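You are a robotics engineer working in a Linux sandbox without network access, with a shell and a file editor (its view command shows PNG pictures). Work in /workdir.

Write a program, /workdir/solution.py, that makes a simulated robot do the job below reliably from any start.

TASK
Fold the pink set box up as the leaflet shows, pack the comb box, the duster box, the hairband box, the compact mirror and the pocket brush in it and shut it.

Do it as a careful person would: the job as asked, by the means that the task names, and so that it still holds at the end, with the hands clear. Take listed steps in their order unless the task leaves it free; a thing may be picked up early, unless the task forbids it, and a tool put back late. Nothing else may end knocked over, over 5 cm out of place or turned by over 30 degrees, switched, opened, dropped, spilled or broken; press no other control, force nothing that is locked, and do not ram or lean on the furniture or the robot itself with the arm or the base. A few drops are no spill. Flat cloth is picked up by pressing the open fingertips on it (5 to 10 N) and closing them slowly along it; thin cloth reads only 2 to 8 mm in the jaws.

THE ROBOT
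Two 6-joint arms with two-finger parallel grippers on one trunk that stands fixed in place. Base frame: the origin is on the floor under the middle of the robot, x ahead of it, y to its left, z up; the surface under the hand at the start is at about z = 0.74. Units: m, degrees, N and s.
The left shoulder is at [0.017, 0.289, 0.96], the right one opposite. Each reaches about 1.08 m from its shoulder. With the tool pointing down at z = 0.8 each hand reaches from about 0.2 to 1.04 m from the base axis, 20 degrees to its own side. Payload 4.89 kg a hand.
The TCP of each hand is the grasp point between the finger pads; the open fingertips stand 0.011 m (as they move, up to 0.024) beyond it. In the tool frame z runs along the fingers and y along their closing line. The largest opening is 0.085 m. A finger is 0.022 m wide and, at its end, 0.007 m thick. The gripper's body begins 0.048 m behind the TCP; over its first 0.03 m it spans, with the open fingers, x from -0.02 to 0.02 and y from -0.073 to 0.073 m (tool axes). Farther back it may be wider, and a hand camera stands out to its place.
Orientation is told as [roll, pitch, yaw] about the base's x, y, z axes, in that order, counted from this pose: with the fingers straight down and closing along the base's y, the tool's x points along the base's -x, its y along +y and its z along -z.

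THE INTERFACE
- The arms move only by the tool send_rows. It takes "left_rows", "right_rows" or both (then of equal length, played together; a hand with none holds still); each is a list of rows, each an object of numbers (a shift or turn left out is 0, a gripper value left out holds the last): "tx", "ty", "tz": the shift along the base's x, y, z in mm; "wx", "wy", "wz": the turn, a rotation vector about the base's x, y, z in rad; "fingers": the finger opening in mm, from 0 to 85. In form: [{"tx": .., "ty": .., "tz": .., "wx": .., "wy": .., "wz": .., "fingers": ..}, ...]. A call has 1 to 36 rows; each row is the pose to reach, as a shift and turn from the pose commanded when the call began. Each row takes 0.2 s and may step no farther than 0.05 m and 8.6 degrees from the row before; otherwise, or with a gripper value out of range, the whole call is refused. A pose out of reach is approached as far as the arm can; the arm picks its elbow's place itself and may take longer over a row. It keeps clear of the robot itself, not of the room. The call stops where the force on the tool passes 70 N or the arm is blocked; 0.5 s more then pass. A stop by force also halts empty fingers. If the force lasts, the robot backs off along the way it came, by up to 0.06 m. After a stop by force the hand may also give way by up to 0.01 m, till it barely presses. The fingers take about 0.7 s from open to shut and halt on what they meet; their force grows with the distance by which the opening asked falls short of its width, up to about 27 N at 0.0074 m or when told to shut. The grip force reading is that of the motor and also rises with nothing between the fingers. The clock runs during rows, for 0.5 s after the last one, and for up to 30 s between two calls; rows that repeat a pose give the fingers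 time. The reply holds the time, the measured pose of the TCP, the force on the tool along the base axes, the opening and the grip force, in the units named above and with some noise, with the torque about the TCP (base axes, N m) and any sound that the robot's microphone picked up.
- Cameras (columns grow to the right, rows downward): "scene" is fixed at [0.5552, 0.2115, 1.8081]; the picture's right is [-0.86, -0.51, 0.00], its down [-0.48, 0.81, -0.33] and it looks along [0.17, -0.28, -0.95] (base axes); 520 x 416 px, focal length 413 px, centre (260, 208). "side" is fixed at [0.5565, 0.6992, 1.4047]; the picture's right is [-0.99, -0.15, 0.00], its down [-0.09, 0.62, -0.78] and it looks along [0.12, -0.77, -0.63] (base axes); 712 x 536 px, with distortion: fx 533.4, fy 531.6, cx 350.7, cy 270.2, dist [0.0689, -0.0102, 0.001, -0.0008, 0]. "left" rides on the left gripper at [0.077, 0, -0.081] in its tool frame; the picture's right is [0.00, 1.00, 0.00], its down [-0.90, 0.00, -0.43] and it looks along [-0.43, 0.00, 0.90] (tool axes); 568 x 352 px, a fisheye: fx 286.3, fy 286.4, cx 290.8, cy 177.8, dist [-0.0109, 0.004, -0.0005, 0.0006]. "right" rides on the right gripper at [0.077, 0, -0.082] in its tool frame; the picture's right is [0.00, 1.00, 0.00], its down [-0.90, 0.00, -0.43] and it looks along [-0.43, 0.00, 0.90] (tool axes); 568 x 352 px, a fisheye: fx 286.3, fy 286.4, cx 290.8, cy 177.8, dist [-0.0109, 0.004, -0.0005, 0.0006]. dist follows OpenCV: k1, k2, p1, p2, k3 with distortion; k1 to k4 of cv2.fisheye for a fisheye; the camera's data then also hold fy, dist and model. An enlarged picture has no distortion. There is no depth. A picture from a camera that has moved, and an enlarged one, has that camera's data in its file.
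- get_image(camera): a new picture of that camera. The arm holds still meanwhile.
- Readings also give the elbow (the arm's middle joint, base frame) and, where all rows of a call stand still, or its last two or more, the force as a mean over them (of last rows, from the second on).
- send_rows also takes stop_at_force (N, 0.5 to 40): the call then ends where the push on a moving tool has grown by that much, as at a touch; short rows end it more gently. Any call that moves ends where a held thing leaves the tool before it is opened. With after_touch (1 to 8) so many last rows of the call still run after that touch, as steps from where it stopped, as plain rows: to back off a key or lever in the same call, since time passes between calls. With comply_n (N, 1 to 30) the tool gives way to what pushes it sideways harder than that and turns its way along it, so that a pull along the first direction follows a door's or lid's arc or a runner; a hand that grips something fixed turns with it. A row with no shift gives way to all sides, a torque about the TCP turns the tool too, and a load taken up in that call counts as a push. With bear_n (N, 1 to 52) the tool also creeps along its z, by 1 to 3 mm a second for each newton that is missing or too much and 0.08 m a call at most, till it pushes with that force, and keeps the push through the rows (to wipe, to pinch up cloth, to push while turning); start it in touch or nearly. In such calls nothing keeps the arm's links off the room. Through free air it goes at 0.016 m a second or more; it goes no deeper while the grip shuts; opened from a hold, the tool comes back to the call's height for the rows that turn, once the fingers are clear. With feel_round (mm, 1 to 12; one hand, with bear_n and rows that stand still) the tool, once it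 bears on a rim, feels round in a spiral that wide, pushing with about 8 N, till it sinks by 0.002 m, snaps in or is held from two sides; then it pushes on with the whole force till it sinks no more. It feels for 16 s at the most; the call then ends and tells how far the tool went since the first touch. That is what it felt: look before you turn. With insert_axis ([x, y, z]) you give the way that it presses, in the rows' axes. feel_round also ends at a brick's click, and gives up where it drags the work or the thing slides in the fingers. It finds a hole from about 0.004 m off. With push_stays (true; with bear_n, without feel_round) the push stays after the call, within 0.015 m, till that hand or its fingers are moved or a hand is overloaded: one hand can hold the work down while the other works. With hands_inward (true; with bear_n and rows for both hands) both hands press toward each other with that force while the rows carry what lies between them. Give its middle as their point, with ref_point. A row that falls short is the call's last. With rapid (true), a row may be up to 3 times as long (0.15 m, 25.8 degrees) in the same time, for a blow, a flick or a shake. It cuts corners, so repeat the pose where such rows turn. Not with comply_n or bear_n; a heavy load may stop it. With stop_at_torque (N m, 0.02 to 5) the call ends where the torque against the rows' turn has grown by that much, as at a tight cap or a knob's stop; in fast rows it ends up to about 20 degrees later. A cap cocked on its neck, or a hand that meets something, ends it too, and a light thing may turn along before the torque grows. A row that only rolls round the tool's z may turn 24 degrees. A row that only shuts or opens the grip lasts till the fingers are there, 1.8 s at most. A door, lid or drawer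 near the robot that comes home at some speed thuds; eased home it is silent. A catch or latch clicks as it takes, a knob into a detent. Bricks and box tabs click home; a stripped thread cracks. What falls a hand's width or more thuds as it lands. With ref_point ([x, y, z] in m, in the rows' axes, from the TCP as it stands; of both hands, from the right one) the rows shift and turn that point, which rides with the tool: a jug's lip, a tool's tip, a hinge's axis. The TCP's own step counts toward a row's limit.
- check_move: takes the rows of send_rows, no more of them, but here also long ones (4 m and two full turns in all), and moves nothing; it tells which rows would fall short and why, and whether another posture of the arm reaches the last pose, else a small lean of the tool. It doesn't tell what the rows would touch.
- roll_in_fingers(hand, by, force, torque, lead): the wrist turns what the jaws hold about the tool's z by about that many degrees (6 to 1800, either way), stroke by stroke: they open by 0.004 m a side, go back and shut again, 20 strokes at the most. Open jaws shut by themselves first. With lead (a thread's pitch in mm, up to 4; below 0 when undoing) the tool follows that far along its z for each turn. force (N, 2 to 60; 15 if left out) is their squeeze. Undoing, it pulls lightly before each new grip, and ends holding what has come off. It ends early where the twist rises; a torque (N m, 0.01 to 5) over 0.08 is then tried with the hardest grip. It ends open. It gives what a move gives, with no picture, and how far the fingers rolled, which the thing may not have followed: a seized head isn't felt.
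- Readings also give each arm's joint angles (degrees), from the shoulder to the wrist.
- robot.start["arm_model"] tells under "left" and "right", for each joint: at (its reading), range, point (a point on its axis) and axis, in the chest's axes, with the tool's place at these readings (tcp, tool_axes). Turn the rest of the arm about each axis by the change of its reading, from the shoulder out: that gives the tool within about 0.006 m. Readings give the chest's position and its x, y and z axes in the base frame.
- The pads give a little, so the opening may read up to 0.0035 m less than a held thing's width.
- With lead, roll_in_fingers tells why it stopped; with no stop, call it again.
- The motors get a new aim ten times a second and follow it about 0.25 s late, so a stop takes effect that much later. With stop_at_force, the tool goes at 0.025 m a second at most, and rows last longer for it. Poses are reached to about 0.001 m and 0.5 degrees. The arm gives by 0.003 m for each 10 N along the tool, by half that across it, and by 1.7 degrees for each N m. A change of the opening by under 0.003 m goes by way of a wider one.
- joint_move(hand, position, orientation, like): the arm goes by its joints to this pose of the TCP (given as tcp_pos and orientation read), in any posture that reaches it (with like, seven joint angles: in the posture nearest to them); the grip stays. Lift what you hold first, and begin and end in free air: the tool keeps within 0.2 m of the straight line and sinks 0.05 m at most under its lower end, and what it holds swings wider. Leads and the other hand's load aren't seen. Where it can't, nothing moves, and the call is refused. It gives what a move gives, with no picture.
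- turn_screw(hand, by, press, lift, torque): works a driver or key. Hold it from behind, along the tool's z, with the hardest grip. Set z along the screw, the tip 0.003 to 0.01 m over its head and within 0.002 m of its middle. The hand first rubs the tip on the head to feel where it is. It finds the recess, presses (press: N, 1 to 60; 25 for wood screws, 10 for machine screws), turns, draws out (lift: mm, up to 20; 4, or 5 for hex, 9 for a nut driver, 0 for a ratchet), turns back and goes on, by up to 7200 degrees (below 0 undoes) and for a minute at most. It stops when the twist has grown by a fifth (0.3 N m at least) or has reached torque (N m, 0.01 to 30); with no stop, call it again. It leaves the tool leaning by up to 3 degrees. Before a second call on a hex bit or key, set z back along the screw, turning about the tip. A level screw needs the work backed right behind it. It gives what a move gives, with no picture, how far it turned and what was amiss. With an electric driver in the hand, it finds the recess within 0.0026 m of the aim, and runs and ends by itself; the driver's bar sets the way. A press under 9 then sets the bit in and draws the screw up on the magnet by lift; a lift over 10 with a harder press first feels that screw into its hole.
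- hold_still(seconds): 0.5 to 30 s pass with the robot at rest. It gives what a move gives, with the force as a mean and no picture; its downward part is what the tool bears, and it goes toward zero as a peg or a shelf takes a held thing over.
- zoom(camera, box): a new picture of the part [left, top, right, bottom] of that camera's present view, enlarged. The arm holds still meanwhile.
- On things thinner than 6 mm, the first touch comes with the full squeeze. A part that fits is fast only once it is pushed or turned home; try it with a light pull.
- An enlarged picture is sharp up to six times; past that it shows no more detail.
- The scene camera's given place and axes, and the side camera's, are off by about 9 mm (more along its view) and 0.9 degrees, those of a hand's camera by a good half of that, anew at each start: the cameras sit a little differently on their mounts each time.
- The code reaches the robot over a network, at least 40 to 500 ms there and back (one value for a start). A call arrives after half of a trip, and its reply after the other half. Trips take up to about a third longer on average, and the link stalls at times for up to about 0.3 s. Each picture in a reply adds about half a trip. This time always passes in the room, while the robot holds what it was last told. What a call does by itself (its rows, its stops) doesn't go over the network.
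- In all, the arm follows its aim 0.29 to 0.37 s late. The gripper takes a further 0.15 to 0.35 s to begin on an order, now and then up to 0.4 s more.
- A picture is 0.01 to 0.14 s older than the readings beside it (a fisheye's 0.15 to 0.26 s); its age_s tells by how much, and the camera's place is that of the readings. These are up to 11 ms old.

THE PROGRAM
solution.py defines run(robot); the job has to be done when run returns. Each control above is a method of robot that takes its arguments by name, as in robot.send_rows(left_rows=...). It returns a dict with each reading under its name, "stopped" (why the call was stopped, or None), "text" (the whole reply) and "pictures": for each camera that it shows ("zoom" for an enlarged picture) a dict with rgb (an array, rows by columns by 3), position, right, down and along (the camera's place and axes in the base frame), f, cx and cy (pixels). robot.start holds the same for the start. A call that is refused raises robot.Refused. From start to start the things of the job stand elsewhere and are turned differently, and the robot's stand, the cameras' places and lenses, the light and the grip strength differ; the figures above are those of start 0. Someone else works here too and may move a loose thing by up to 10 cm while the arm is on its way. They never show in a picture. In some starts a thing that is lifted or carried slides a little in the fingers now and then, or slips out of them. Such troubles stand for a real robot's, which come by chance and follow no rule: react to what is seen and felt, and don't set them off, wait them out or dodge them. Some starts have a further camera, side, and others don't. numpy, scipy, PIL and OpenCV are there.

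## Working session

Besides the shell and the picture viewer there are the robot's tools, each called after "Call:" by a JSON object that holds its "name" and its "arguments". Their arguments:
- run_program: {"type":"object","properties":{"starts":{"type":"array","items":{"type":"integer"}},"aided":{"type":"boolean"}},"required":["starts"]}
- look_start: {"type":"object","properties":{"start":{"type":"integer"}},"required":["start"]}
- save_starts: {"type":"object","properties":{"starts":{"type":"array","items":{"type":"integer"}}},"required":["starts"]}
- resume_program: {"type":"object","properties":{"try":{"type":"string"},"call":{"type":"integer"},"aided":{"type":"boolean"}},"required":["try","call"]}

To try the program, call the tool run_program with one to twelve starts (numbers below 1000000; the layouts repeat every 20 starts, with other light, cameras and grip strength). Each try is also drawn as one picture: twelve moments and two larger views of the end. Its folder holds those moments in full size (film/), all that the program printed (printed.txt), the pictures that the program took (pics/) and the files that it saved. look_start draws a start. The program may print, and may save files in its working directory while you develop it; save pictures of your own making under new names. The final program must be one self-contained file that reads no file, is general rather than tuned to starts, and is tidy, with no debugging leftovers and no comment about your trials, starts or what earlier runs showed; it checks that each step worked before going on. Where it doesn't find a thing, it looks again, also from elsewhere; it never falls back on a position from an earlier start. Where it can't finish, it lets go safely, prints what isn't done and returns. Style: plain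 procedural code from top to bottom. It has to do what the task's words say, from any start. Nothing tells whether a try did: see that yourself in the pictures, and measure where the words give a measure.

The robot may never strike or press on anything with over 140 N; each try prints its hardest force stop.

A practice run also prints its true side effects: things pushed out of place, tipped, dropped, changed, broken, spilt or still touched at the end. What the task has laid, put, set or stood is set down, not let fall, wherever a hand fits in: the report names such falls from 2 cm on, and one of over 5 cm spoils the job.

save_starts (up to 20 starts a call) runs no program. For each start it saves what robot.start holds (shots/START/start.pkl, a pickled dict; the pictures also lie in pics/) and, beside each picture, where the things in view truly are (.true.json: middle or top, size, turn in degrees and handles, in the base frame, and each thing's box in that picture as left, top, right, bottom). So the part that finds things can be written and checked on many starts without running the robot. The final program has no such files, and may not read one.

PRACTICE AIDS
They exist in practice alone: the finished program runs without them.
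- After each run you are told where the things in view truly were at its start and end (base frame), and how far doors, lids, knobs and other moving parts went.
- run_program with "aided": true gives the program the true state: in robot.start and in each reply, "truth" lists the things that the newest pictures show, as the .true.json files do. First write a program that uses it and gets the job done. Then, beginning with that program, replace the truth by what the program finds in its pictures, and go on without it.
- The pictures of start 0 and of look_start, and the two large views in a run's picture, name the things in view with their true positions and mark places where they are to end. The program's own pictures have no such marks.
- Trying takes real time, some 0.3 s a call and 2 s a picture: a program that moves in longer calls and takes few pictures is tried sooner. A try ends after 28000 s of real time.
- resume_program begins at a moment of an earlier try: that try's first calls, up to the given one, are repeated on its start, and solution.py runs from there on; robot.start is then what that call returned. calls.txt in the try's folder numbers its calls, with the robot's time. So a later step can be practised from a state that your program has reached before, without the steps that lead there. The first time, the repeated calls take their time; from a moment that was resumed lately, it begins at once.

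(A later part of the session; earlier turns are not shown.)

View /workdir/runs/052_start403/film.png

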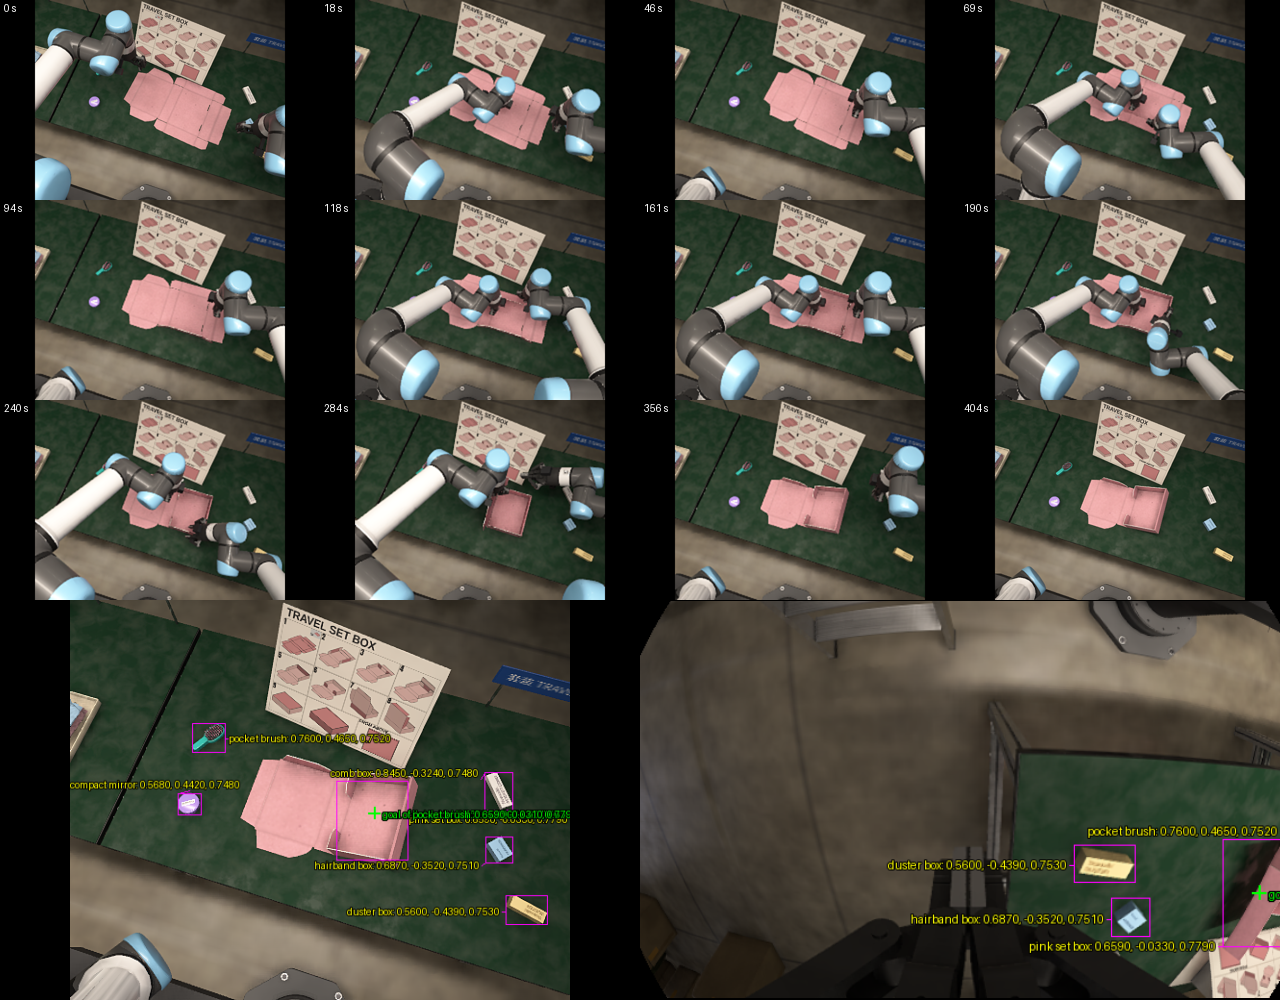

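View /workdir/runs/052_start402/film.png

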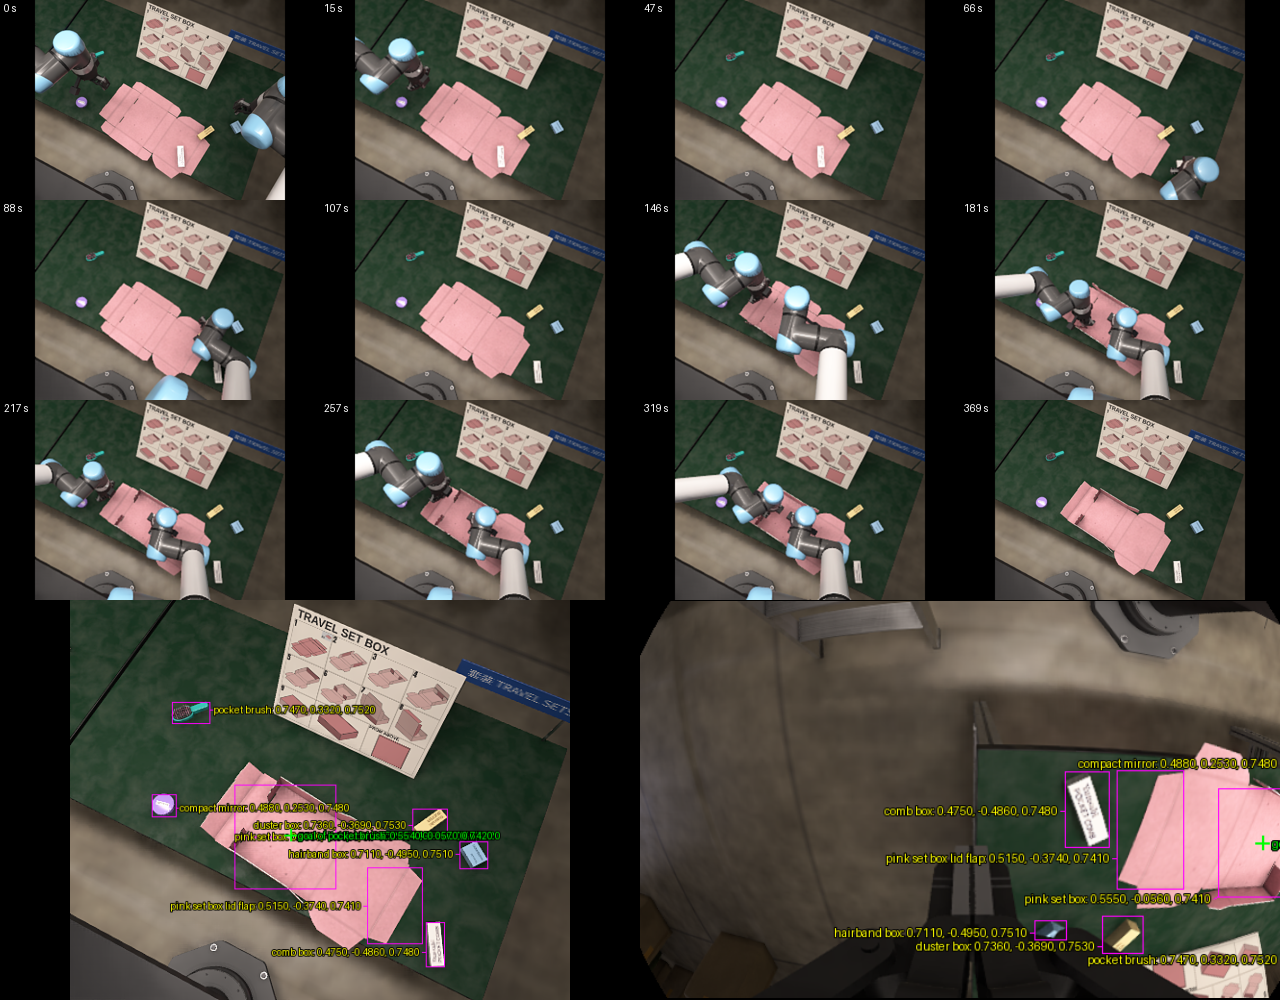

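```bash
cd /workdir; ls; wc -l src/*.py solution.py; cat src/z_run.py; cat src/h_close.py
```

```text
__pycache__
bak
dev
pics
runs
shots
solution.py
src
start0
   148 src/a_model.py
   219 src/b_vision.py
   193 src/c_motion.py
   137 src/d_survey.py
   153 src/e_items.py
    87 src/f_room.py
   204 src/g_fold.py
   203 src/h_close.py
    43 src/x_catch.py
    10 src/x_first.py
    34 src/x_slide.py
    16 src/x_survey.py
    63 src/x_tmp.py
    13 src/y_start.py
    63 src/z_run.py
  1421 solution.py
  3007 total


def withdraw():
    """Put down what is held, draw the fingers back and take the hands aside. A lid that they held up springs back."""
    if STATE['carrying']:
        put_back()
    let_go(*HANDS)
    move({hand: [shifted(STATE[hand], -70 * STATE[hand][1][:, 2])] for hand in HANDS})
    park(*HANDS)
    if EST['back wall'][0] > 35 and EST['lid'][0] < 30:
        set_folds({'back wall': 35, 'lid': 3})


def find_all_anew():
    scene = take_scene()
    if not locate_box(scene):
        look_for('box', scene)
        EST['box'][2] = wrap(EST['box'][2])
    revise_folds(scene)
    locate_box(scene)
    find_items(scene)


def attempt(words, step, *arguments):
    """Do a step. If it fails, withdraw, find everything anew and do it again. Gives whether it was done."""
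    for tries in range(4):
        try:
            if tries:
                withdraw()
                find_all_anew()
            step(*arguments)
            return True
        except (Failed, STATE['robot'].Refused) as trouble:
            print(f'Trying to {words}: {trouble}')
    return False


def run(robot):
    start(robot)
    steps = [('find the things', survey),
             ('make room', make_room),
             ('fold the first side wall', fold_wall, True),
             ('slide the blank to its working place', drag_box),
             ('fold the second side wall', fold_wall, False),
             *((f'fold the {side} front ear', fold_front_ear, side) for side in ('near', 'far')),
             ('fold and latch the front wall', fold_front_wall),
             *((f'fold the {side} back ear', fold_back_ear, side) for side in ('near', 'far')),
             ('raise the back wall', raise_back_wall),
             *((f'fold the {side} wing', fold_wing, side) for side in ('far', 'near')),
             ('fold the flap', fold_flap),
             *((f'pack the {name}', pack, name) for name in ITEMS),
             ('lift the lid', lift_lid),
             ('shut the lid', shut_lid)]
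    while steps and attempt(*steps[0]):
        steps.pop(0)
    if not steps:
        print('The box is folded, packed and shut.')
        return
    print('Not done: ' + ', '.join(step[0] for step in steps))
    try:
        withdraw()
    except (Failed, robot.Refused) as trouble:
        print(f'The hands could not be taken aside: {trouble}')

# ---------------------------------------------------------------- the lid

def ray(angle):
    """The direction that rises at this angle toward the lid's side."""
    return np.array([0, cosd(angle), sind(angle)])


def on_lid(wall, lid, length, flap=0, down_flap=0):
    """A point on the outside of the lid, or of its flap, with the three creases at these angles."""
    return ((0, 84.6, 0) + 52.1 * ray(wall) + length * ray(wall + lid) + down_flap * ray(wall + lid + flap)
            + 0.85 * ray(wall + lid + flap - 90))


def behind_lid(wall, lid, length, lean):
    return edge_pose(on_lid(wall, lid, length), BACK, BACK, lean)


def astride_lid(wall, lid, flap, opening, away=0):
    """The fingers come over the flap's end, and their tips stand away beyond its crease."""
    return pose(on_lid(wall, lid, 161.9, flap, away), -ray(wall + lid + flap), NEAR, opening, 0)


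def astride_near_wall(opening, away=0):
    return pose((-106, -12, 38) + away * ray(120), -ray(120), FRONT, opening, 0)


def tilted(target, angle):
    """The pose as it rides along when the box is tilted about its front edge."""
    edge, axes = to_base((0, -84.6, 0)), frame()[1]
    turn = axes @ Rotation.from_euler('x', angle, degrees=True).as_matrix() @ axes.T
    return edge + turn @ (target[0] - edge), turn @ target[1], target[2]


def pinch(hand, name):
    move({hand: [opened(hand, 0)] * 2})
    if not 0.8 < width(hand) < 4:
        raise Failed(f'the {name} is not between the fingers')
    STATE['holds'][hand] = name


def release(hand):
    """Open the fingers a little and draw them off the card."""
    del STATE['holds'][hand]
    move({hand: [opened(hand, 20)] * 2})
    move({hand: [shifted(STATE[hand], -70 * STATE[hand][1][:, 2])]})


def steady_box():
    """The front hand keeps the box from sliding and tipping: it holds it by the near wall."""
    front = STATE['front']
    if STATE['holds'].get(front) == 'near wall':
        return
    look(front, -90)
    move({front: travel(front, astride_near_wall(40, 60)) + [astride_near_wall(40, 30)] * 2})
    if feel_down(front, astride_near_wall(40)):
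        raise Failed('the fingers do not get astride the near wall')
    pinch(front, 'near wall')


def take_lid():
    """The back hand takes the lid, over the flap. A lid that lies too low for that is lifted by tilting the box."""
    front, back = STATE['front'], STATE['back']
    wall, lid = EST['back wall'][0], EST['lid'][0]
    tilt = 34 * (wall + lid < 22)
    way = [tilted(astride_lid(wall - tilt / 7, lid, 0, 70, away), tilt) for away in (80, 20, -15)]
    move({back: travel(back, way[0])})
    tilts = np.linspace(0, tilt, 1 + tilt // 4)
    move({front: [tilted(astride_near_wall(0), angle) for angle in tilts]})
    move({back: way[1:]})
    pinch(back, 'lid')
    move({front: [tilted(astride_near_wall(0), angle) for angle in tilts[::-1]],
          back: [tilted(astride_lid(wall + tilt * 6 / 7 - angle, lid, 0, 0, -15), angle) for angle in tilts[::-1]]})
    set_folds({'back wall': wall + tilt * 6 / 7, 'flap': 0})


def turn_held(away, wall, lid, flap):
    """The back hand, which pinches the flap, brings the three creases to these angles."""
    names, goal = ('back wall', 'lid', 'flap'), (wall, lid, flap)
    way = np.linspace([EST[name][0] for name in names], goal, 10)
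    move({STATE['back']: [astride_lid(*angles, 0, away) for angles in way]})
    set_folds(dict(zip(names, goal)))


def check_from_front(name, least):
    """Check a fold of the upright lid. The fingers that hold the lid tell its place better than this picture does."""
    front, before = STATE['front'], dict(EST)
    move({front: [pose((0, -20, 190), -ray(120), FRONT)] * 3})
    picture = take(front)
    locate_box(picture, 'back wall', 'lid')
    check_fold(picture, name, least, 'back wall', 'lid')
    EST.update(before)


def raise_back_wall():
    """Stand the back wall up by the lid. The back hand goes on holding the lid upright."""
    if STATE['holds'].get(STATE['back']) == 'lid':
        return
    steady_box()
    take_lid()
    turn_held(-15, 89, 5, 0)
    wait(6)
    turn_held(-15, 72, 17, 0)
    release(STATE['front'])
    check_from_front('back wall', 55)


def fold_wing(side):
    """The front hand hooks the wing by its upper edge and presses it round, well past square."""
    front, s, name = STATE['front'], SIDES[side], side + ' wing'
    raise_back_wall()
    wall, lid = EST['back wall'][0], EST['lid'][0]

    def over_lid(x, length, height):
        return pose(on_lid(wall, lid, length) + (x * s, 0, 0) + height * ray(wall + lid + 90), -ray(wall + lid + 60), FRONT)

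    def at(angle):
        return over_lid(111 + 34 * cosd(angle), np.interp(angle, (80, 110), (144, 127)),
                        34 * sind(angle) + np.interp(angle, (60, 105, 160), (-22, 6, 7.5)))

    move({front: [over_lid(144, 205, 60), over_lid(144, 154, -29)]
          + [at(angle) for angle in (-12, 10, 35, 60, 80, 92, 105, 120, 138, 152, 162, 168, 168)]})
    wait(5)
    move({front: [at(125), at(100), over_lid(117, 133, 38), over_lid(117, 160, 90)]})
    set_folds({name: 92})
    check_from_front(name, 85)


def check_flap():
    """Look from above whether the flap is bent, and how far up the lid leans."""
    check_fold(picture_from(STATE['back'], pose((20, 110, 240))), 'flap', 40, 'back wall', 'lid')


def fold_flap():
    """The back hand slides up to the flap alone, turns that about its crease and lays the lid back for packing."""
    front, back = STATE['front'], STATE['back']
    if EST['flap'][0] >= 40:
        return
    raise_back_wall()
    steady_box()
    turn_held(-15, 36, 4, 0)
    move({back: [astride_lid(36, 4, 0, 10, away) for away in (-15, -15, -15, 15)]})
    pinch(back, 'flap')
    turn_held(15, 2, 0, 102)
    wait(6)
    turn_held(15, 16, -4, 57)
    release(back)
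    release(front)
    check_flap()


def lift_lid():
    """Lift the lid by its flap and keep it there a while, so that it leans up enough for the fingers to get under it."""
    back = STATE['back']
    steady_box()
    wall, lid = EST['back wall'][0], EST['lid'][0]
    flap = 80 - 0.55 * (wall + lid)
    way = [astride_lid(wall, lid, flap, 60, away) for away in (78, 38, 18)]
    move({back: travel(back, way[0]) + way[1:]})
    pinch(back, 'flap')
    set_folds({'flap': flap})
    turn_held(18, 88, 0, 36)
    wait(7)
    turn_held(18, 30, 0, 62)
    release(back)
    check_flap()
    if EST['back wall'][0] + EST['lid'][0] < 12:
        raise Failed('the lid did not stay up')


def shut_lid():
    """The back hand swings the lid over while the front hand tucks the flap in behind the front wall."""
    front, back = STATE['front'], STATE['back']

    def in_front(point, lean=25):
        return edge_pose(point, FRONT, FRONT, lean)

    steady_box()
    way = [behind_lid(min(89, slope - 6), max(6, slope - 89), 130, np.clip(108 - slope, 30, 50))
           for slope in np.linspace(max(12, EST['back wall'][0] - 6), 109, 11)]
    move({back: travel(back, shifted(way[0], frame()[1] @ (0, 90, 0))) + way[:1]})
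    move({back: way[1:] + [behind_lid(89, 20, 110, 30)]}, step=20)
    release(front)
    move({front: [in_front((-40, -140, 100)), in_front((0, -140, 125))]})
    move({back: [behind_lid(89, lid, 110, 25) for lid in (28, 36, 44, 52, 58, 63, 66, 66)]}, step=20)
    move({front: [in_front(on_lid(90, 66, 161.9, flap, 33)) for flap in (45, 64, 64)]})
    for part in (((66, 76, 33), (66, 90, 33), (66, 104, 33), (67, 113, 33)), ((72, 112, 31), (76, 110, 26)),
                 ((79, 106, 20), (80, 100, 18))):
        move({front: [in_front(on_lid(90, lid, 161.9, flap, down)) for lid, flap, down in part],
              back: [behind_lid(90, lid, 110, 25) for lid, _, _ in part]}, step=20)
    move({front: [in_front((0, -110, 70), 30), in_front((0, -110, 35), 40), in_front((0, -87, 35), 40)]})
    way = [behind_lid(90, lid, length, 25) for lid, length in ((84, 110), (88, 110), (88, 130), (90.5, 130))]
    move({back: way + way[-1:]}, step=15)
    wait(8)
    move({back: [raised(STATE[back], height) for height in (65, 200)],
          front: [in_front((0, -130, 45), 40), in_front((0, -180, 150), 40)]}, step=25)
    set_folds({'back wall': 88, 'lid': 94, 'flap': 86})
    look(front, -90)
    park(front)
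    if seen_angle(picture_from(back, edge_pose((0, 140, 90), BACK, BACK, 35)), 'lid', range(94, 40, -2)) < 90:
        raise Failed('the lid did not stay shut')
    park(back)
```

```bash
cd /workdir; cat src/g_fold.py; cat src/f_room.py
```

```text
# ---------------------------------------------------------------- folding

def picture_from(hand, view):
    STATE['holds'].pop(hand, None)
    move({hand: travel(hand, view) + [view] * 2})
    return take(hand)


def look(hand, y, *loose):
    """Look down on the box with the fingers over y, and find it anew. Gives the picture."""
    picture = picture_from(hand, over_card(pose((0, y, 170), camera=own_side(hand))))
    if not locate_box(picture, *loose):
        raise Failed('the box is not where it was')
    return picture


def check_fold(picture, name, least, *loose):
    """See whether the panel stands at least that far up."""
    seen_angle(picture, name, range(0, 111, 5))
    if not locate_box(picture, name, *loose):
        raise Failed('the box does not look as it should')
    if EST[name][0] < least:
        raise Failed(f'the {name} stands at only {EST[name][0]:.0f} degrees')


def check_ear(hand, y, name, before):
    """Look whether the ear has gone in, or still stands out where it did before."""
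    picture = look(hand, y, name.split()[0] + ' wall')
    if seen_angle(picture, name, (90, before, 0)) < 90:
        raise Failed(f'the {name} still stands out')


def hold(hand, y, look_y):
    """Pin the card to the table at y with one hand, while the other one looks on from look_y."""
    if STATE['holds'].get(hand) == y:
        return
    look(other(hand), look_y)
    camera = own_side(hand)
    spots = [pose((0, y, z), (0, -0.2 * camera[1], -1), camera) for z in (20, 8, 1, -5, -5, -5)]
    move({hand: travel(hand, spots[0]) + spots[1:]})
    if not 6 < force(hand)[2] < 35:
        raise Failed('the fingers do not bear on the card as they should')
    STATE['holds'][hand] = y


def edge_pose(point, outward, camera, lean=0):
    """The shut fingers stand outward of point, touch it with their tips' edge and lean outward."""
    outward = np.array(outward, float)
    return pose(point + 11 * (outward * cosd(lean) - UP * sind(lean)), -UP * cosd(lean) - outward * sind(lean), camera)


def round_crease(crease, outward, camera):
    """Gives the function from an angle and a radius about a level crease to the fingers' pose."""
    def at(angle, radius, lift=0):
        point = np.array(crease) + radius * (np.array(outward) * cosd(angle) + UP * sind(angle))
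        return edge_pose(point + UP * lift, outward, camera)
    return at


def catch_edge(hand, at, length):
    """Press the fingers against a flat panel's edge. Gives the way on, which lifts the panel by it to 58 degrees.

    Fingertips that go away from the robot bear only lightly on the table, for under a load they would dig in;
    they keep pushing on as they rise instead.
    """
    way = travel(hand, at(0, length + 6, 40)) + [at(0, length + 6, lift) for lift in (8, 1, 1)]
    if at(0, 0)[0][0] - at(0, 10)[0][0] > 5:
        move({hand: way + [at(0, length + 6)]})
        move({hand: [STATE[hand]] * 3 + [at(0, length - 2.5)] * 3}, step=2.5, bear_n=1.2)
        STATE[hand] = shifted(STATE[hand], UP * (measured(hand)[0] - STATE[hand][0] - 0.4))
        rise = ((0.5, 4), (3, 5.2), (8, 6.2), (15, 7), (23, 7.6), (32, 8))
    else:
        move({hand: way + [at(0, length + 6, -2.5)]})
        move({hand: [at(0, length - 4, -3)] * 3}, step=2.5)
        rise = ((8, 4.4), (16, 4.8), (24, 5.2), (32, 5.6))
    way = [at(angle * 53 / length, length - push, -1) for angle, push in rise]
    return way + [at(angle, length - rise[-1][1] - 0.4, -1) for angle in (46, 58)]


def fold_wall(first):
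    """Fold a side wall well past upright and keep it there, so that it springs back to upright."""
    side, hand = STATE['first wall']
    if not first:
        side, hand = 'far' if side == 'near' else 'near', STATE['front']
    s, end = SIDES[side], own_side(hand)[1]
    ears = (side + ' front ear', side + ' back ear')
    hold(other(hand), -70 * end, 90 * end)
    at = round_crease((106 * s, 60 * end, 0), (s, 0, 0), NEAR)
    way = catch_edge(hand, at, 52.3) + [at(72, 44.3)]
    move({hand: way + [at(angle, 42.3) for angle in (86, 100, 115, 139, 149, 153, 153, 153)]})
    wait(6)
    move({hand: [at(110, 48.3), at(80, 52.3), at(60, 62.3), at(60, 62.3, 25)]})
    set_folds({side + ' wall': 88, ears[0]: -12, ears[1]: -12})
    check_fold(look(hand, 90 * end), side + ' wall', 80, *ears)


def drag_box():
    """Slide the blank to its working place by the wall that stands."""
    (side, hand), goal = STATE['first wall'], STATE['goal']

    def arrived():
        return np.abs((EST['box'] - goal) / (8, 8, 3)).max() < 1

    def astride(height, opening, place=None):
        return pose((106 * SIDES[side], 0, height), camera=own_side(hand), opening=opening, tips=0, place=place)

    if arrived():
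        return
    park(other(hand))
    look(hand, 90 * own_side(hand)[1])
    move({hand: travel(hand, astride(62, 50)) + [astride(62, 50)] * 2})
    if feel_down(hand, astride(28, 50)):
        raise Failed('the fingers do not get astride the wall')
    move({hand: [astride(28, 0)] * 2})
    move({hand: [astride(28, 0, place) for place in np.linspace(EST['box'], goal, 6)] + [astride(28, 0, goal)] * 2}, step=15)
    EST['box'] = goal.copy()
    move({hand: [astride(28, 30)] * 2})
    look(hand, 90 * own_side(hand)[1])
    if not arrived():
        raise Failed('the blank did not come along')


def swing_ear(hand, s, end, begin, top):
    """Swing an ear in about its upright crease, well past square, and keep it there a moment."""
    def at(angle, radius=38, height=7, gap=0):
        ear = np.array([-s * sind(angle), end * cosd(angle), 0])
        face = np.array([s * cosd(angle), end * sind(angle), 0])
        tips = (106 * s, 82.3 * end, height) + radius * ear + face * (np.abs(face) @ (11, 11.5, 0) + 1 + gap)
        return pose(tips, -UP * cosd(15) - face * sind(15), NEAR)

    begin = min(0, begin + 10)
    way = travel(hand, at(begin, 40, 30, 15)) + [at(begin, 40, 7, 15)] + [at(angle) for angle in np.linspace(begin, top, 11)]
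    move({hand: way + way[-1:] * 2})
    wait(2)
    move({hand: [at(120), at(90), at(60, 45), at(60, 45, 75)]})


def fold_front_ear(side):
    """Swing the ear in, then set its wall upright again."""
    front, s, name = STATE['front'], SIDES[side], side + ' front ear'
    hold(STATE['back'], 70, -90)
    before = EST[name][0]
    swing_ear(front, s, -1, before, 161)
    upright = [edge_pose((x * s, -60, 35), (s, 0, 0), NEAR) for x in (125, 112, 106, 104.5, 104.5, 104.5, 125)]
    move({front: travel(front, upright[0], 75) + upright[1:]})
    set_folds({name: 90})
    check_ear(front, -90, name, before)


def roll_front_wall():
    """Raise the front wall against the ears, roll it over them and push it down inside."""
    front = STATE['front']
    hold(STATE['back'], 70, -90)
    inner = round_crease((0, -139, 0), FRONT, FRONT)
    wall = round_crease((0, -84.6, 0), FRONT, FRONT)
    top = round_crease((0, -88.6, 56.6), FRONT, FRONT)
    way = catch_edge(front, inner, 53) + [inner(68, 47.5, -1), inner(68, 47.5, -8)]
    move({front: way + list(map(wall, np.linspace(35, 112, 8), (74, 70, 69, 70, 72, 75, 78, 81)))})
    move({front: [top(angle, 40) for angle in (155, 168, 178)]})
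    for part in (((-69, 51, 0), (-68, 45, 0)), ((-67, 39, 0), (-66, 34, 0)), ((-67, 27, 3), (-71, 22, 6)),
                 ((-75, 20, 10),) * 2, ((-78, 20, 10),) * 2):
        move({front: [edge_pose((0, y, z), BACK, FRONT, lean) for y, z, lean in part]})
    if (force(front) @ frame()[1])[1] < 2.5:
        raise Failed('the inner wall is not behind the fingers')


def latch_front_wall():
    """One open finger keeps the inner wall in while the other presses the wall down till its tabs click."""
    front = STATE['front']

    def at(y, z, roll=35, yaw=14, lean=0):
        turn = Rotation.from_euler('yxz', [-roll, -lean, -yaw], degrees=True).as_matrix()
        return pose((-35, y, z) + turn @ (35, 11, 0), -turn[:, 2], -turn[:, 1], 70)

    def press(y):
        move({front: [at(y, 23)] * 2})
        return any('click' in move({front: [at(y, z)] * 3}) for z in (6, 2, -2, -6, -9))

    move({front: [opened(front, 70)] * 2})
    move({front: [at(-78, 26, roll, 0, 10) for roll in (0, 8, 16, 24, 30, 35)]
          + [at(-78.5, 25, 35, 7, 5), at(-79, 25), at(-81, 24)]})
    STATE['latched'] = any(press(y) for y in (-82.5, -84.5, -81, -86))
    move({front: [at(-80, 25), at(-65, 30, 35, 10)] + [pose((0, -40, 45), (0, 0.2, -1), FRONT, w) for w in (70, 0)]})
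    if not STATE['latched']:
        raise Failed('the tabs did not click')


def fold_front_wall():
    if not STATE['latched']:
        roll_front_wall()
        latch_front_wall()
    set_folds({name: 89.5 for name in ('front wall', 'wall top', 'inner wall', 'near wall', 'far wall')})
    check_fold(look(STATE['front'], -90), 'front wall', 80)
    set_folds({'front wall': 89.5})


def fold_back_ear(side):
    back, name = STATE['back'], side + ' back ear'
    hold(STATE['front'], -45, 120)
    before = EST[name][0]
    swing_ear(back, SIDES[side], 1, before, 163)
    set_folds({name: 90})
    check_ear(back, 120, name, before)

# ---------------------------------------------------------------- making room

# Half-widths and Y ranges of the oblongs that the card and the fingers sweep.
WORK_AREA = ((118, -207, 356), (172, -155, 305), (200, -85, -35), (25, -235, 0))
# Outermost points that each hand works at, that face the leaflet, and that need the table under them.
REACHED = {'front': ((176, -60), (202, -122), (0, 200), (0, -215), (50, 40)), 'back': ((202, 122), (50, -40))}
FAR_SIDE = ((118, -207), (150, -140), (190, -60), (150, 140), (180, 260), (110, 356))
ON_TABLE = ((-100, -85), (-100, 85), (-60, 290), (0, -215))


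def choose_first_wall():
    """The side wall and the hand that can work where the blank lies now.

    A finger cannot get at an edge of the card that lies just along the table's edge.
    """
    def amiss(choice):
        side, hand = choice
        rim, finger = (to_base((x * SIDES[side], 60 * own_side(hand)[1], 0)) for x in (158, 182))
        return np.clip([20 - abs(clearance('edge', rim)), reach(hand, finger) - 905, 25 - clearance('leaflet', finger)],
                       0, None).sum()

    return min(((side, STATE[role]) for side in ('near', 'far') for role in ('front', 'back')), key=amiss)


def choose_place(first_side):
    """The nearest place for the box where the hands can work all round it."""
    now, square = EST['box'], 90 * STATE['mirror']
    shifts = plan_grid((0, 0), 300, 5, 0).reshape(-1, 1, 3) * [1, 1, 0]
    best, best_place = np.inf, now
    for angle in np.append(square + np.arange(-12, 13, 3), np.clip(now[2], square - 15, square + 15)):
        def spots(points, share=1):
            place = (now[0], now[1], now[2] + share * (angle - now[2]))
            return to_base([(x, y, 0) for x, y in points], 'box', place) + share * shifts

        amiss = [reach(STATE[role], spots(points)) - 885 for role, points in REACHED.items()]
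        amiss += [30 - clearance('leaflet', spots(FAR_SIDE)), 10 - clearance('edge', spots(ON_TABLE)),
                  np.minimum(20, clearance('leaflet', spots(FAR_SIDE, 0))) - clearance('leaflet', spots(FAR_SIDE, 0.4)),
                  (22 - np.abs(clearance('edge', spots([(-158, -60)])))) * (first_side == 'far')]
        effort = np.linalg.norm(shifts[:, 0], axis=1) + 2 * abs(angle - now[2])
        cost = effort + 50 * (effort > 0) + 10 * np.hstack(amiss).clip(0).sum(axis=1)
        if cost.min() < best:
            best, best_place = cost.min(), np.append(now[:2] + shifts[cost.argmin(), 0, :2], angle)
    return best_place


def in_work_area(points, goal, margin):
    """Which base-frame points the work would meet, with the box anywhere on its way to the goal."""
    met = np.zeros(len(points), bool)
    for place in np.linspace(EST['box'], goal, 8):
        x, y, _ = to_work(points, place).T
        for half, low, high in WORK_AREA:
            met |= (np.abs(x) < half + margin) & (y > low - margin) & (y < high + margin)
    return met


def free_spot(name, hand, goal):
    """The nearest place for an item that is within easy reach and out of the way."""
    spots = plan_grid(EST[name], 600, 10, 0).reshape(-1, 3)
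    free = (clearance('edge', spots) > 70) & (clearance('leaflet', spots) > 130) & ~in_work_area(spots, goal, 65)
    free &= (reach(hand, spots) > 380) & (reach(hand, spots) < 820)
    for item in ITEMS.keys() - {name}:
        free &= np.linalg.norm(spots[:, :2] - EST[item][:2], axis=1) > 115
    if not free.any():
        raise Failed(f'there is no free spot for the {name}')
    spots = spots[free, :2]
    return np.append(spots[np.linalg.norm(spots - EST[name][:2], axis=1).argmin()], EST[name][2])


def put_aside(name, goal):
    grip = pick_up(name)
    place = free_spot(name, grip[0], goal)
    carry(name, grip, place)
    if locate_item(name, set_down(name, grip, place)) < 0.5:
        raise Failed(f'the {name} is not where it was put')


def make_room():
    """Choose the working place. Move the items that lie on the blank, in the way or barely within reach."""
    STATE['first wall'] = choose_first_wall()
    goal = STATE['goal'] = choose_place(STATE['first wall'][0])
    for name in ITEMS:
        too_far = min(reach(hand, EST[name]) for hand in HANDS) > 895
        if too_far or in_work_area(np.vstack(faces(name)), goal, 0).any():
            put_aside(name, goal)
    park(*HANDS)
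```

```bash
cd /workdir; cat src/a_model.py src/c_motion.py src/y_start.py
```

```text
"""Fold the pink set box, pack the five travel items in it and shut it.

Lengths are in mm and angles in degrees. Work points are given in the box frame: the origin is on
the table under the middle of the box's base, X points away from the robot, Y toward the lid, Z up.
The "front" hand works on the side of the front wall, the "back" hand on the side of the lid.
"""
import re

import cv2
import numpy as np
from scipy.ndimage import (binary_closing, binary_fill_holes, binary_opening, distance_transform_edt, label,
                           map_coordinates)
from scipy.spatial.transform import Rotation

UP = np.array([0.0, 0.0, 1.0])
HANDS = ('left', 'right')
ARM_BASE = {'left': np.array([60.0, 420.0]), 'right': np.array([60.0, -420.0])}
TOOL_DOWN = np.diag([-1.0, 1.0, -1.0])
NEAR, FRONT, BACK = (-1, 0, 0), (0, -1, 0), (0, 1, 0)
SIDES = {'far': 1, 'near': -1}
MAP_MIDDLE, MAP_HALF, MAP_CELL = np.array([700.0, 0.0]), 800, 5

# What is known so far: x, y and heading of each thing, each crease's angle, each camera's mounting
# error, and how high the item that is being looked at is lifted.
EST = {}
# The robot, its last reply, the hands' roles and the poses last commanded.
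STATE = {}


class Failed(Exception):
    """A step cannot be finished."""


def sind(angle):
    return np.sin(np.radians(angle))


def cosd(angle):
    return np.cos(np.radians(angle))


def unit(vector):
    return np.asarray(vector, float) / np.linalg.norm(vector)


def heading(vector):
    return np.degrees(np.arctan2(vector[1], vector[0]))


def wrap(angle):
    return (angle + 180) % 360 - 180


# ---------------------------------------------------------------- shapes of the box and the items

def both_sides(half):
    return half + [(-x, y) for x, y in half[::-1]]


# Panel: parent, a point of its crease, the way it points when flat, its outline when flat.
PANELS = {
    'base': (None, (0, 0), (0, 1), both_sides([(106, -84.6), (106, 84.6)])),
    'front wall': ('base', (0, -84.6), (0, -1), both_sides([(106, -84.6), (106, -136.8)])),
    'wall top': ('front wall', (0, -136.8), (0, -1), both_sides([(104.3, -136.8), (104.3, -141.3)])),
    'inner wall': ('wall top', (0, -141.3), (0, -1), both_sides(
        [(104.3, -141.3), (101.5, -192.5), (75, -192.5), (73, -194.8), (44, -194.8), (42, -192.5)])),
    'back wall': ('base', (0, 84.6), (0, 1), both_sides([(106, 84.6), (106, 136.7)])),
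    'lid': ('back wall', (0, 136.7), (0, 1), both_sides([(103.5, 136.7), (103.5, 298.6)])),
    'flap': ('lid', (0, 298.6), (0, 1), both_sides([(98, 298.6), (87, 344)])),
}
for side, s in SIDES.items():
    PANELS[side + ' wall'] = ('base', (106 * s, 0), (s, 0), [
        (x * s, y) for x, y in [(106, -82.3), (158.4, -82.3), (158.4, 82.3), (106, 82.3)]])
    PANELS[side + ' front ear'] = (side + ' wall', (0, -82.3), (0, -1), [
        (x * s, y) for x, y in [(108, -82.3), (108, -143), (147, -143), (156.8, -123), (156.8, -82.3)]])
    PANELS[side + ' back ear'] = (side + ' wall', (0, 82.3), (0, 1), [
        (x * s, y) for x, y in [(108, 82.3), (108, 138.5), (147, 138.5), (156.8, 119), (156.8, 82.3)]])
    PANELS[side + ' wing'] = ('lid', (102.5 * s, 0), (s, 0), [
        (x * s, y) for x, y in [(102.5, 142), (114, 145.5), (125, 152.5), (138, 169), (148, 190), (148, 277.5),
                                (102.5, 293.6)]])


def oblong(length, width):
    return [(length / 2 * x, width / 2 * y) for x, y in ((1, 1), (-1, 1), (-1, -1), (1, -1))]


def oval(length, width, middle=0):
    return [(middle + length / 2 * cosd(a), width / 2 * sind(a)) for a in range(0, 360, 20)]


# Item: length, width and height, and the outlines and heights of its parts.
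ITEMS = {
    'comb box': ((96, 30, 16), [(oblong(96, 30), 16)]),
    'duster box': ((84, 28, 26), [(oblong(84, 28), 26)]),
    'hairband box': ((52, 40, 22), [(oblong(52, 40), 22)]),
    'compact mirror': ((55, 55, 17), [(oval(55, 55), 16)]),
    'pocket brush': ((102, 40, 25), [(oval(62, 40, 20), 13), ([(0, 8.5), (-51, 8.5), (-51, -8.5), (0, -8.5)], 13)]),
}


def frame(thing='box', place=None):
    """Origin and axes of a thing in the base frame."""
    x, y, angle = EST[thing] if place is None else place
    along, across = np.array([cosd(angle), sind(angle), 0]), np.array([sind(angle), -cosd(angle), 0])
    axes = (across * STATE['mirror'], along) if thing == 'box' else (along, -across)
    return np.array([x, y, STATE['table']]), np.column_stack(axes + (UP,))


def to_base(points, thing='box', place=None):
    origin, axes = frame(thing, place)
    return origin + np.asarray(points, float) @ axes.T


def to_work(points, place=None):
    origin, axes = frame('box', place)
    return (np.asarray(points, float) - origin) @ axes


def beads(corners, spacing=5):
    """Points all round a polygon."""
    corners = np.asarray(corners, float)
    return np.vstack([np.linspace(a, b, int(np.linalg.norm(b - a) / spacing) + 1, endpoint=False)
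                      for a, b in zip(corners, np.roll(corners, -1, axis=0))])


PANEL_BEADS = {name: beads([(x, y, 0) for x, y in panel[3]]) for name, panel in PANELS.items()}
ITEM_BEADS = {name: [] for name in ITEMS}
for name, (_, parts) in ITEMS.items():
    for corners, height in parts:
        ITEM_BEADS[name] += [beads([(x, y, z) for x, y in corners], 3) for z in np.linspace(0, height, 4)]


def faces(thing):
    """The thing's flat faces in the base frame, as it is believed to lie and to be folded."""
    if thing != 'box':
        return [to_base(points + UP * EST['lift'], thing) for points in ITEM_BEADS[thing]]
    placed = {None: (np.eye(3), 0.85 * UP)}
    for name, (parent, crease, outward, _) in PANELS.items():
        turn = cv2.Rodrigues(np.radians(EST[name][0]) * np.array([outward[1], -outward[0], 0.0]))[0]
        rotation, shift = placed[parent]
        crease = np.array(crease + (0,), float)
        placed[name] = (rotation @ turn, shift + rotation @ (crease - turn @ crease))
    return [to_base(PANEL_BEADS[name] @ placed[name][0].T + placed[name][1]) for name in PANELS]


def set_folds(angles):
    EST.update({name: np.array([float(angle)]) for name, angle in angles.items()})


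# ---------------------------------------------------------------- moving the hands

def other(hand):
    return HANDS[hand == 'left']


def own_side(hand):
    return FRONT if hand == STATE['front'] else BACK


def tip_length(opening):
    """How far the fingertips stand beyond the TCP."""
    return 24 - 13 * (opening / 85) ** 2.2


def measured(hand):
    reply = STATE['reply']
    turn = Rotation.from_euler('xyz', reply[hand + '_orientation'], degrees=True).as_matrix()
    return 1000 * np.array(reply[hand + '_tcp_pos']), turn @ TOOL_DOWN


def width(hand):
    return 1000 * STATE['reply'][hand + '_width']


def force(hand):
    return np.array(STATE['reply'].get(hand + '_mean force', STATE['reply'][hand + '_ft_force']))


def base_pose(point, along=-UP, camera=NEAR, opening=0, tips=None):
    """Pose (TCP, axes, opening) with the fingertips at point, as they stand at the opening tips."""
    z = unit(along)
    x = unit(np.asarray(camera) - z * (z @ camera))
    return point - z * tip_length(opening if tips is None else tips), np.column_stack([x, np.cross(z, x), z]), opening


def pose(point, along=-UP, camera=NEAR, opening=0, tips=None, place=None):
    """The same, given in the box frame."""
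    axes = frame('box', place)[1]
    return base_pose(to_base(point, 'box', place), axes @ along, axes @ camera, opening, tips)


def tip_height(target):
    return (target[0] + target[1][:, 2] * tip_length(target[2]))[2] - STATE['table']


def shifted(target, shift):
    return (target[0] + shift,) + target[1:]


def raised(target, height):
    return shifted(target, UP * max(0, height - tip_height(target)))


def opened(hand, opening):
    return STATE[hand][:2] + (opening,)


def between(start, end, share):
    turn = Rotation.from_matrix(end[1] @ start[1].T).as_rotvec()
    return start[0] + (end[0] - start[0]) * share, Rotation.from_rotvec(turn * share).as_matrix() @ start[1], end[2]


def in_steps(start, way, step):
    poses = []
    for end in way:
        turn = np.degrees(Rotation.from_matrix(end[1] @ start[1].T).magnitude())
        count = max(1, int(np.ceil(max(np.linalg.norm(end[0] - start[0]) / step, turn / 8.4))))
        poses += [between(start, end, (i + 1) / count) for i in range(count)]
        start = end
    return poses


def as_row(start, end):
    turn = Rotation.from_matrix(end[1] @ start[1].T).as_rotvec()
    return dict(zip(('tx', 'ty', 'tz', 'wx', 'wy', 'wz', 'fingers'), map(float, (*(end[0] - start[0]), *turn, end[2]))))


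def move(ways, step=45, **options):
    """Take each hand through its list of poses, step mm a row. Gives the text of the replies."""
    paths = {hand: in_steps(STATE[hand], way, step) for hand, way in ways.items()}
    text = ''
    while any(paths.values()):
        count = min(36, max(map(len, paths.values())))
        rows = {hand: (path + (path[-1:] or [STATE[hand]]) * count)[:count] for hand, path in paths.items()}
        reply = STATE['reply'] = STATE['robot'].send_rows(
            **{hand + '_rows': [as_row(STATE[hand], end) for end in part] for hand, part in rows.items()}, **options)
        text += reply['text']
        STATE.update({hand: part[-1] for hand, part in rows.items()})
        if not reply['stopped'] and 'out of reach' not in reply['text']:
            paths = {hand: path[count:] for hand, path in paths.items()}
            continue
        if reply['stopped'] and 'stop_at_force' in options and 'held thing' not in reply['text']:
            break
        wanted = {hand: STATE[hand] for hand in HANDS}
        STATE.update({hand: measured(hand) + (STATE[hand][2],) for hand in HANDS})
        if 'held thing' not in reply['text']:
            raise Failed(reply['stopped'] or 'a pose was out of reach')
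        if STATE['carrying'] or text.count('held thing') > 3:
            raise Failed('it slipped out of the fingers')
        row = int(re.search(r'in row (\d+)', reply['text']).group(1)) - 1
        paths = {hand: in_steps(STATE[hand], paths.get(hand, [])[row:] or [wanted[hand]], 48) for hand in HANDS}
    return text


def feel_down(hand, target, limit=4):
    """Go slowly to the target. Gives whether something was touched on the way.

    A stop well short of the target counts as a touch only when it comes again at the same place.
    """
    while True:
        begin = STATE[hand]
        move({hand: [target]}, step=4, stop_at_force=limit)
        if not STATE['reply']['stopped']:
            return False
        way = target[0] - begin[0]
        gone, whole = (measured(hand)[0] - begin[0]) @ unit(way), np.linalg.norm(way)
        STATE[hand] = between(begin, target, gone / whole)
        if gone < 2.5 or whole - gone < 8:
            return True


def wait(seconds):
    STATE['reply'] = STATE['robot'].hold_still(seconds=seconds)


def take(camera):
    """A picture. A hand hangs free for it, which also shows how far it is off the pose commanded."""
    if camera in HANDS:
        STATE[camera] = between(STATE[camera], measured(camera) + STATE[camera][2:], 0.5)
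    return dict(STATE['robot'].get_image(camera=camera)['pictures'][camera], camera=camera)


def take_scene():
    """The scene camera's whole view at double size, put together from four enlarged quarters."""
    rows, columns = STATE['robot'].start['pictures']['scene']['rgb'].shape[:2]
    tiles = [[STATE['robot'].zoom(camera='scene', box=[left, top, left + columns // 2, top + rows // 2])
              ['pictures']['zoom'] for left in (0, columns // 2)] for top in (0, rows // 2)]
    return dict(tiles[0][0], camera='scene', rgb=np.vstack([np.hstack([tile['rgb'] for tile in row]) for row in tiles]))


def clearance(layer, points):
    """Distance of base-frame points from the table's edge or from the leaflet."""
    if layer not in STATE:
        return np.full(np.shape(points)[:-1], 1000.0)
    cells = (np.asarray(points)[..., :2] - MAP_MIDDLE + MAP_HALF) / MAP_CELL
    return map_coordinates(STATE[layer], [cells[..., 1].ravel(), cells[..., 0].ravel()], order=1,
                           mode='nearest').reshape(cells.shape[:-1])


def reach(hand, points):
    return np.linalg.norm(np.asarray(points)[..., :2] - ARM_BASE[hand], axis=-1)


def wrist_turn(hand, point, camera):
    """The wrist cannot turn the camera through the side that faces away from the shoulder."""
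    return wrap(heading(camera) - heading(ARM_BASE[hand] - point[:2]))


def over_card(target):
    """The pose, raised so far that the hand and what it carries are clear of the card."""
    card = np.vstack(faces('box'))
    apart = np.linalg.norm((card - target[0] - target[1][:, 2] * tip_length(target[2]))[:, :2], axis=1)
    return raised(target, (card[:, 2] - STATE['table'] + 40 - 1.5 * (apart - 65).clip(0)).max())


def travel(hand, target, height=80, step=45):
    """Up, across and down to the target: over the card, round the leaflet, and the way that the wrist can turn."""
    start, end = raised(STATE[hand], height), raised(target, height)
    point, axes, opening = between(start, end, 0.5)
    turns = [wrist_turn(hand, stop[0], stop[1][:, 0]) for stop in (start, end)]
    if abs(wrap(wrist_turn(hand, point, axes[:, 0]) - np.mean(turns))) > 120:
        axes = np.diag([-1.0, -1.0, 1.0]) @ axes
    needed = min(120, *clearance('leaflet', [start[0], end[0]])) - 3
    for _ in range(8):
        if clearance('leaflet', np.linspace([start[0], end[0]], point, 12)).min() >= needed:
            break
        point = point - [30, 0, 0]
    return [over_card(stop) for stop in [start] + in_steps(start, [(point, axes, opening), end], step)] + [target]


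def park(*hands):
    """Take the hands up and aside, out of each other's way and out of the scene camera's."""
    ways = {}
    for hand in hands:
        STATE['holds'].pop(hand, None)
        aside = np.array([370, 640 * np.sign(ARM_BASE[hand][1]), STATE['table'] + 260])
        if np.linalg.norm(STATE[hand][0] - aside) > 40:
            ways[hand] = travel(hand, base_pose(aside), 120)
    if ways:
        move(ways)



# ---------------------------------------------------------------- the job

def start(robot):
    STATE.clear()
    STATE.update(robot=robot, reply=robot.start, table=740.0, mirror=1, carrying=None, holds={}, found=set(), packed=[],
                 latched=False, neutral={camera: 0.07 for camera in HANDS + ('scene',)})
    STATE.update({hand: measured(hand) + (min(85, width(hand)),) for hand in HANDS})
    EST.update({camera: np.zeros(6) for camera in STATE['neutral']})
    EST.update({thing: np.zeros(3) for thing in ('box', *ITEMS)})
    EST['lift'] = np.zeros(1)
    set_folds({name: 0 for name in PANELS})
```

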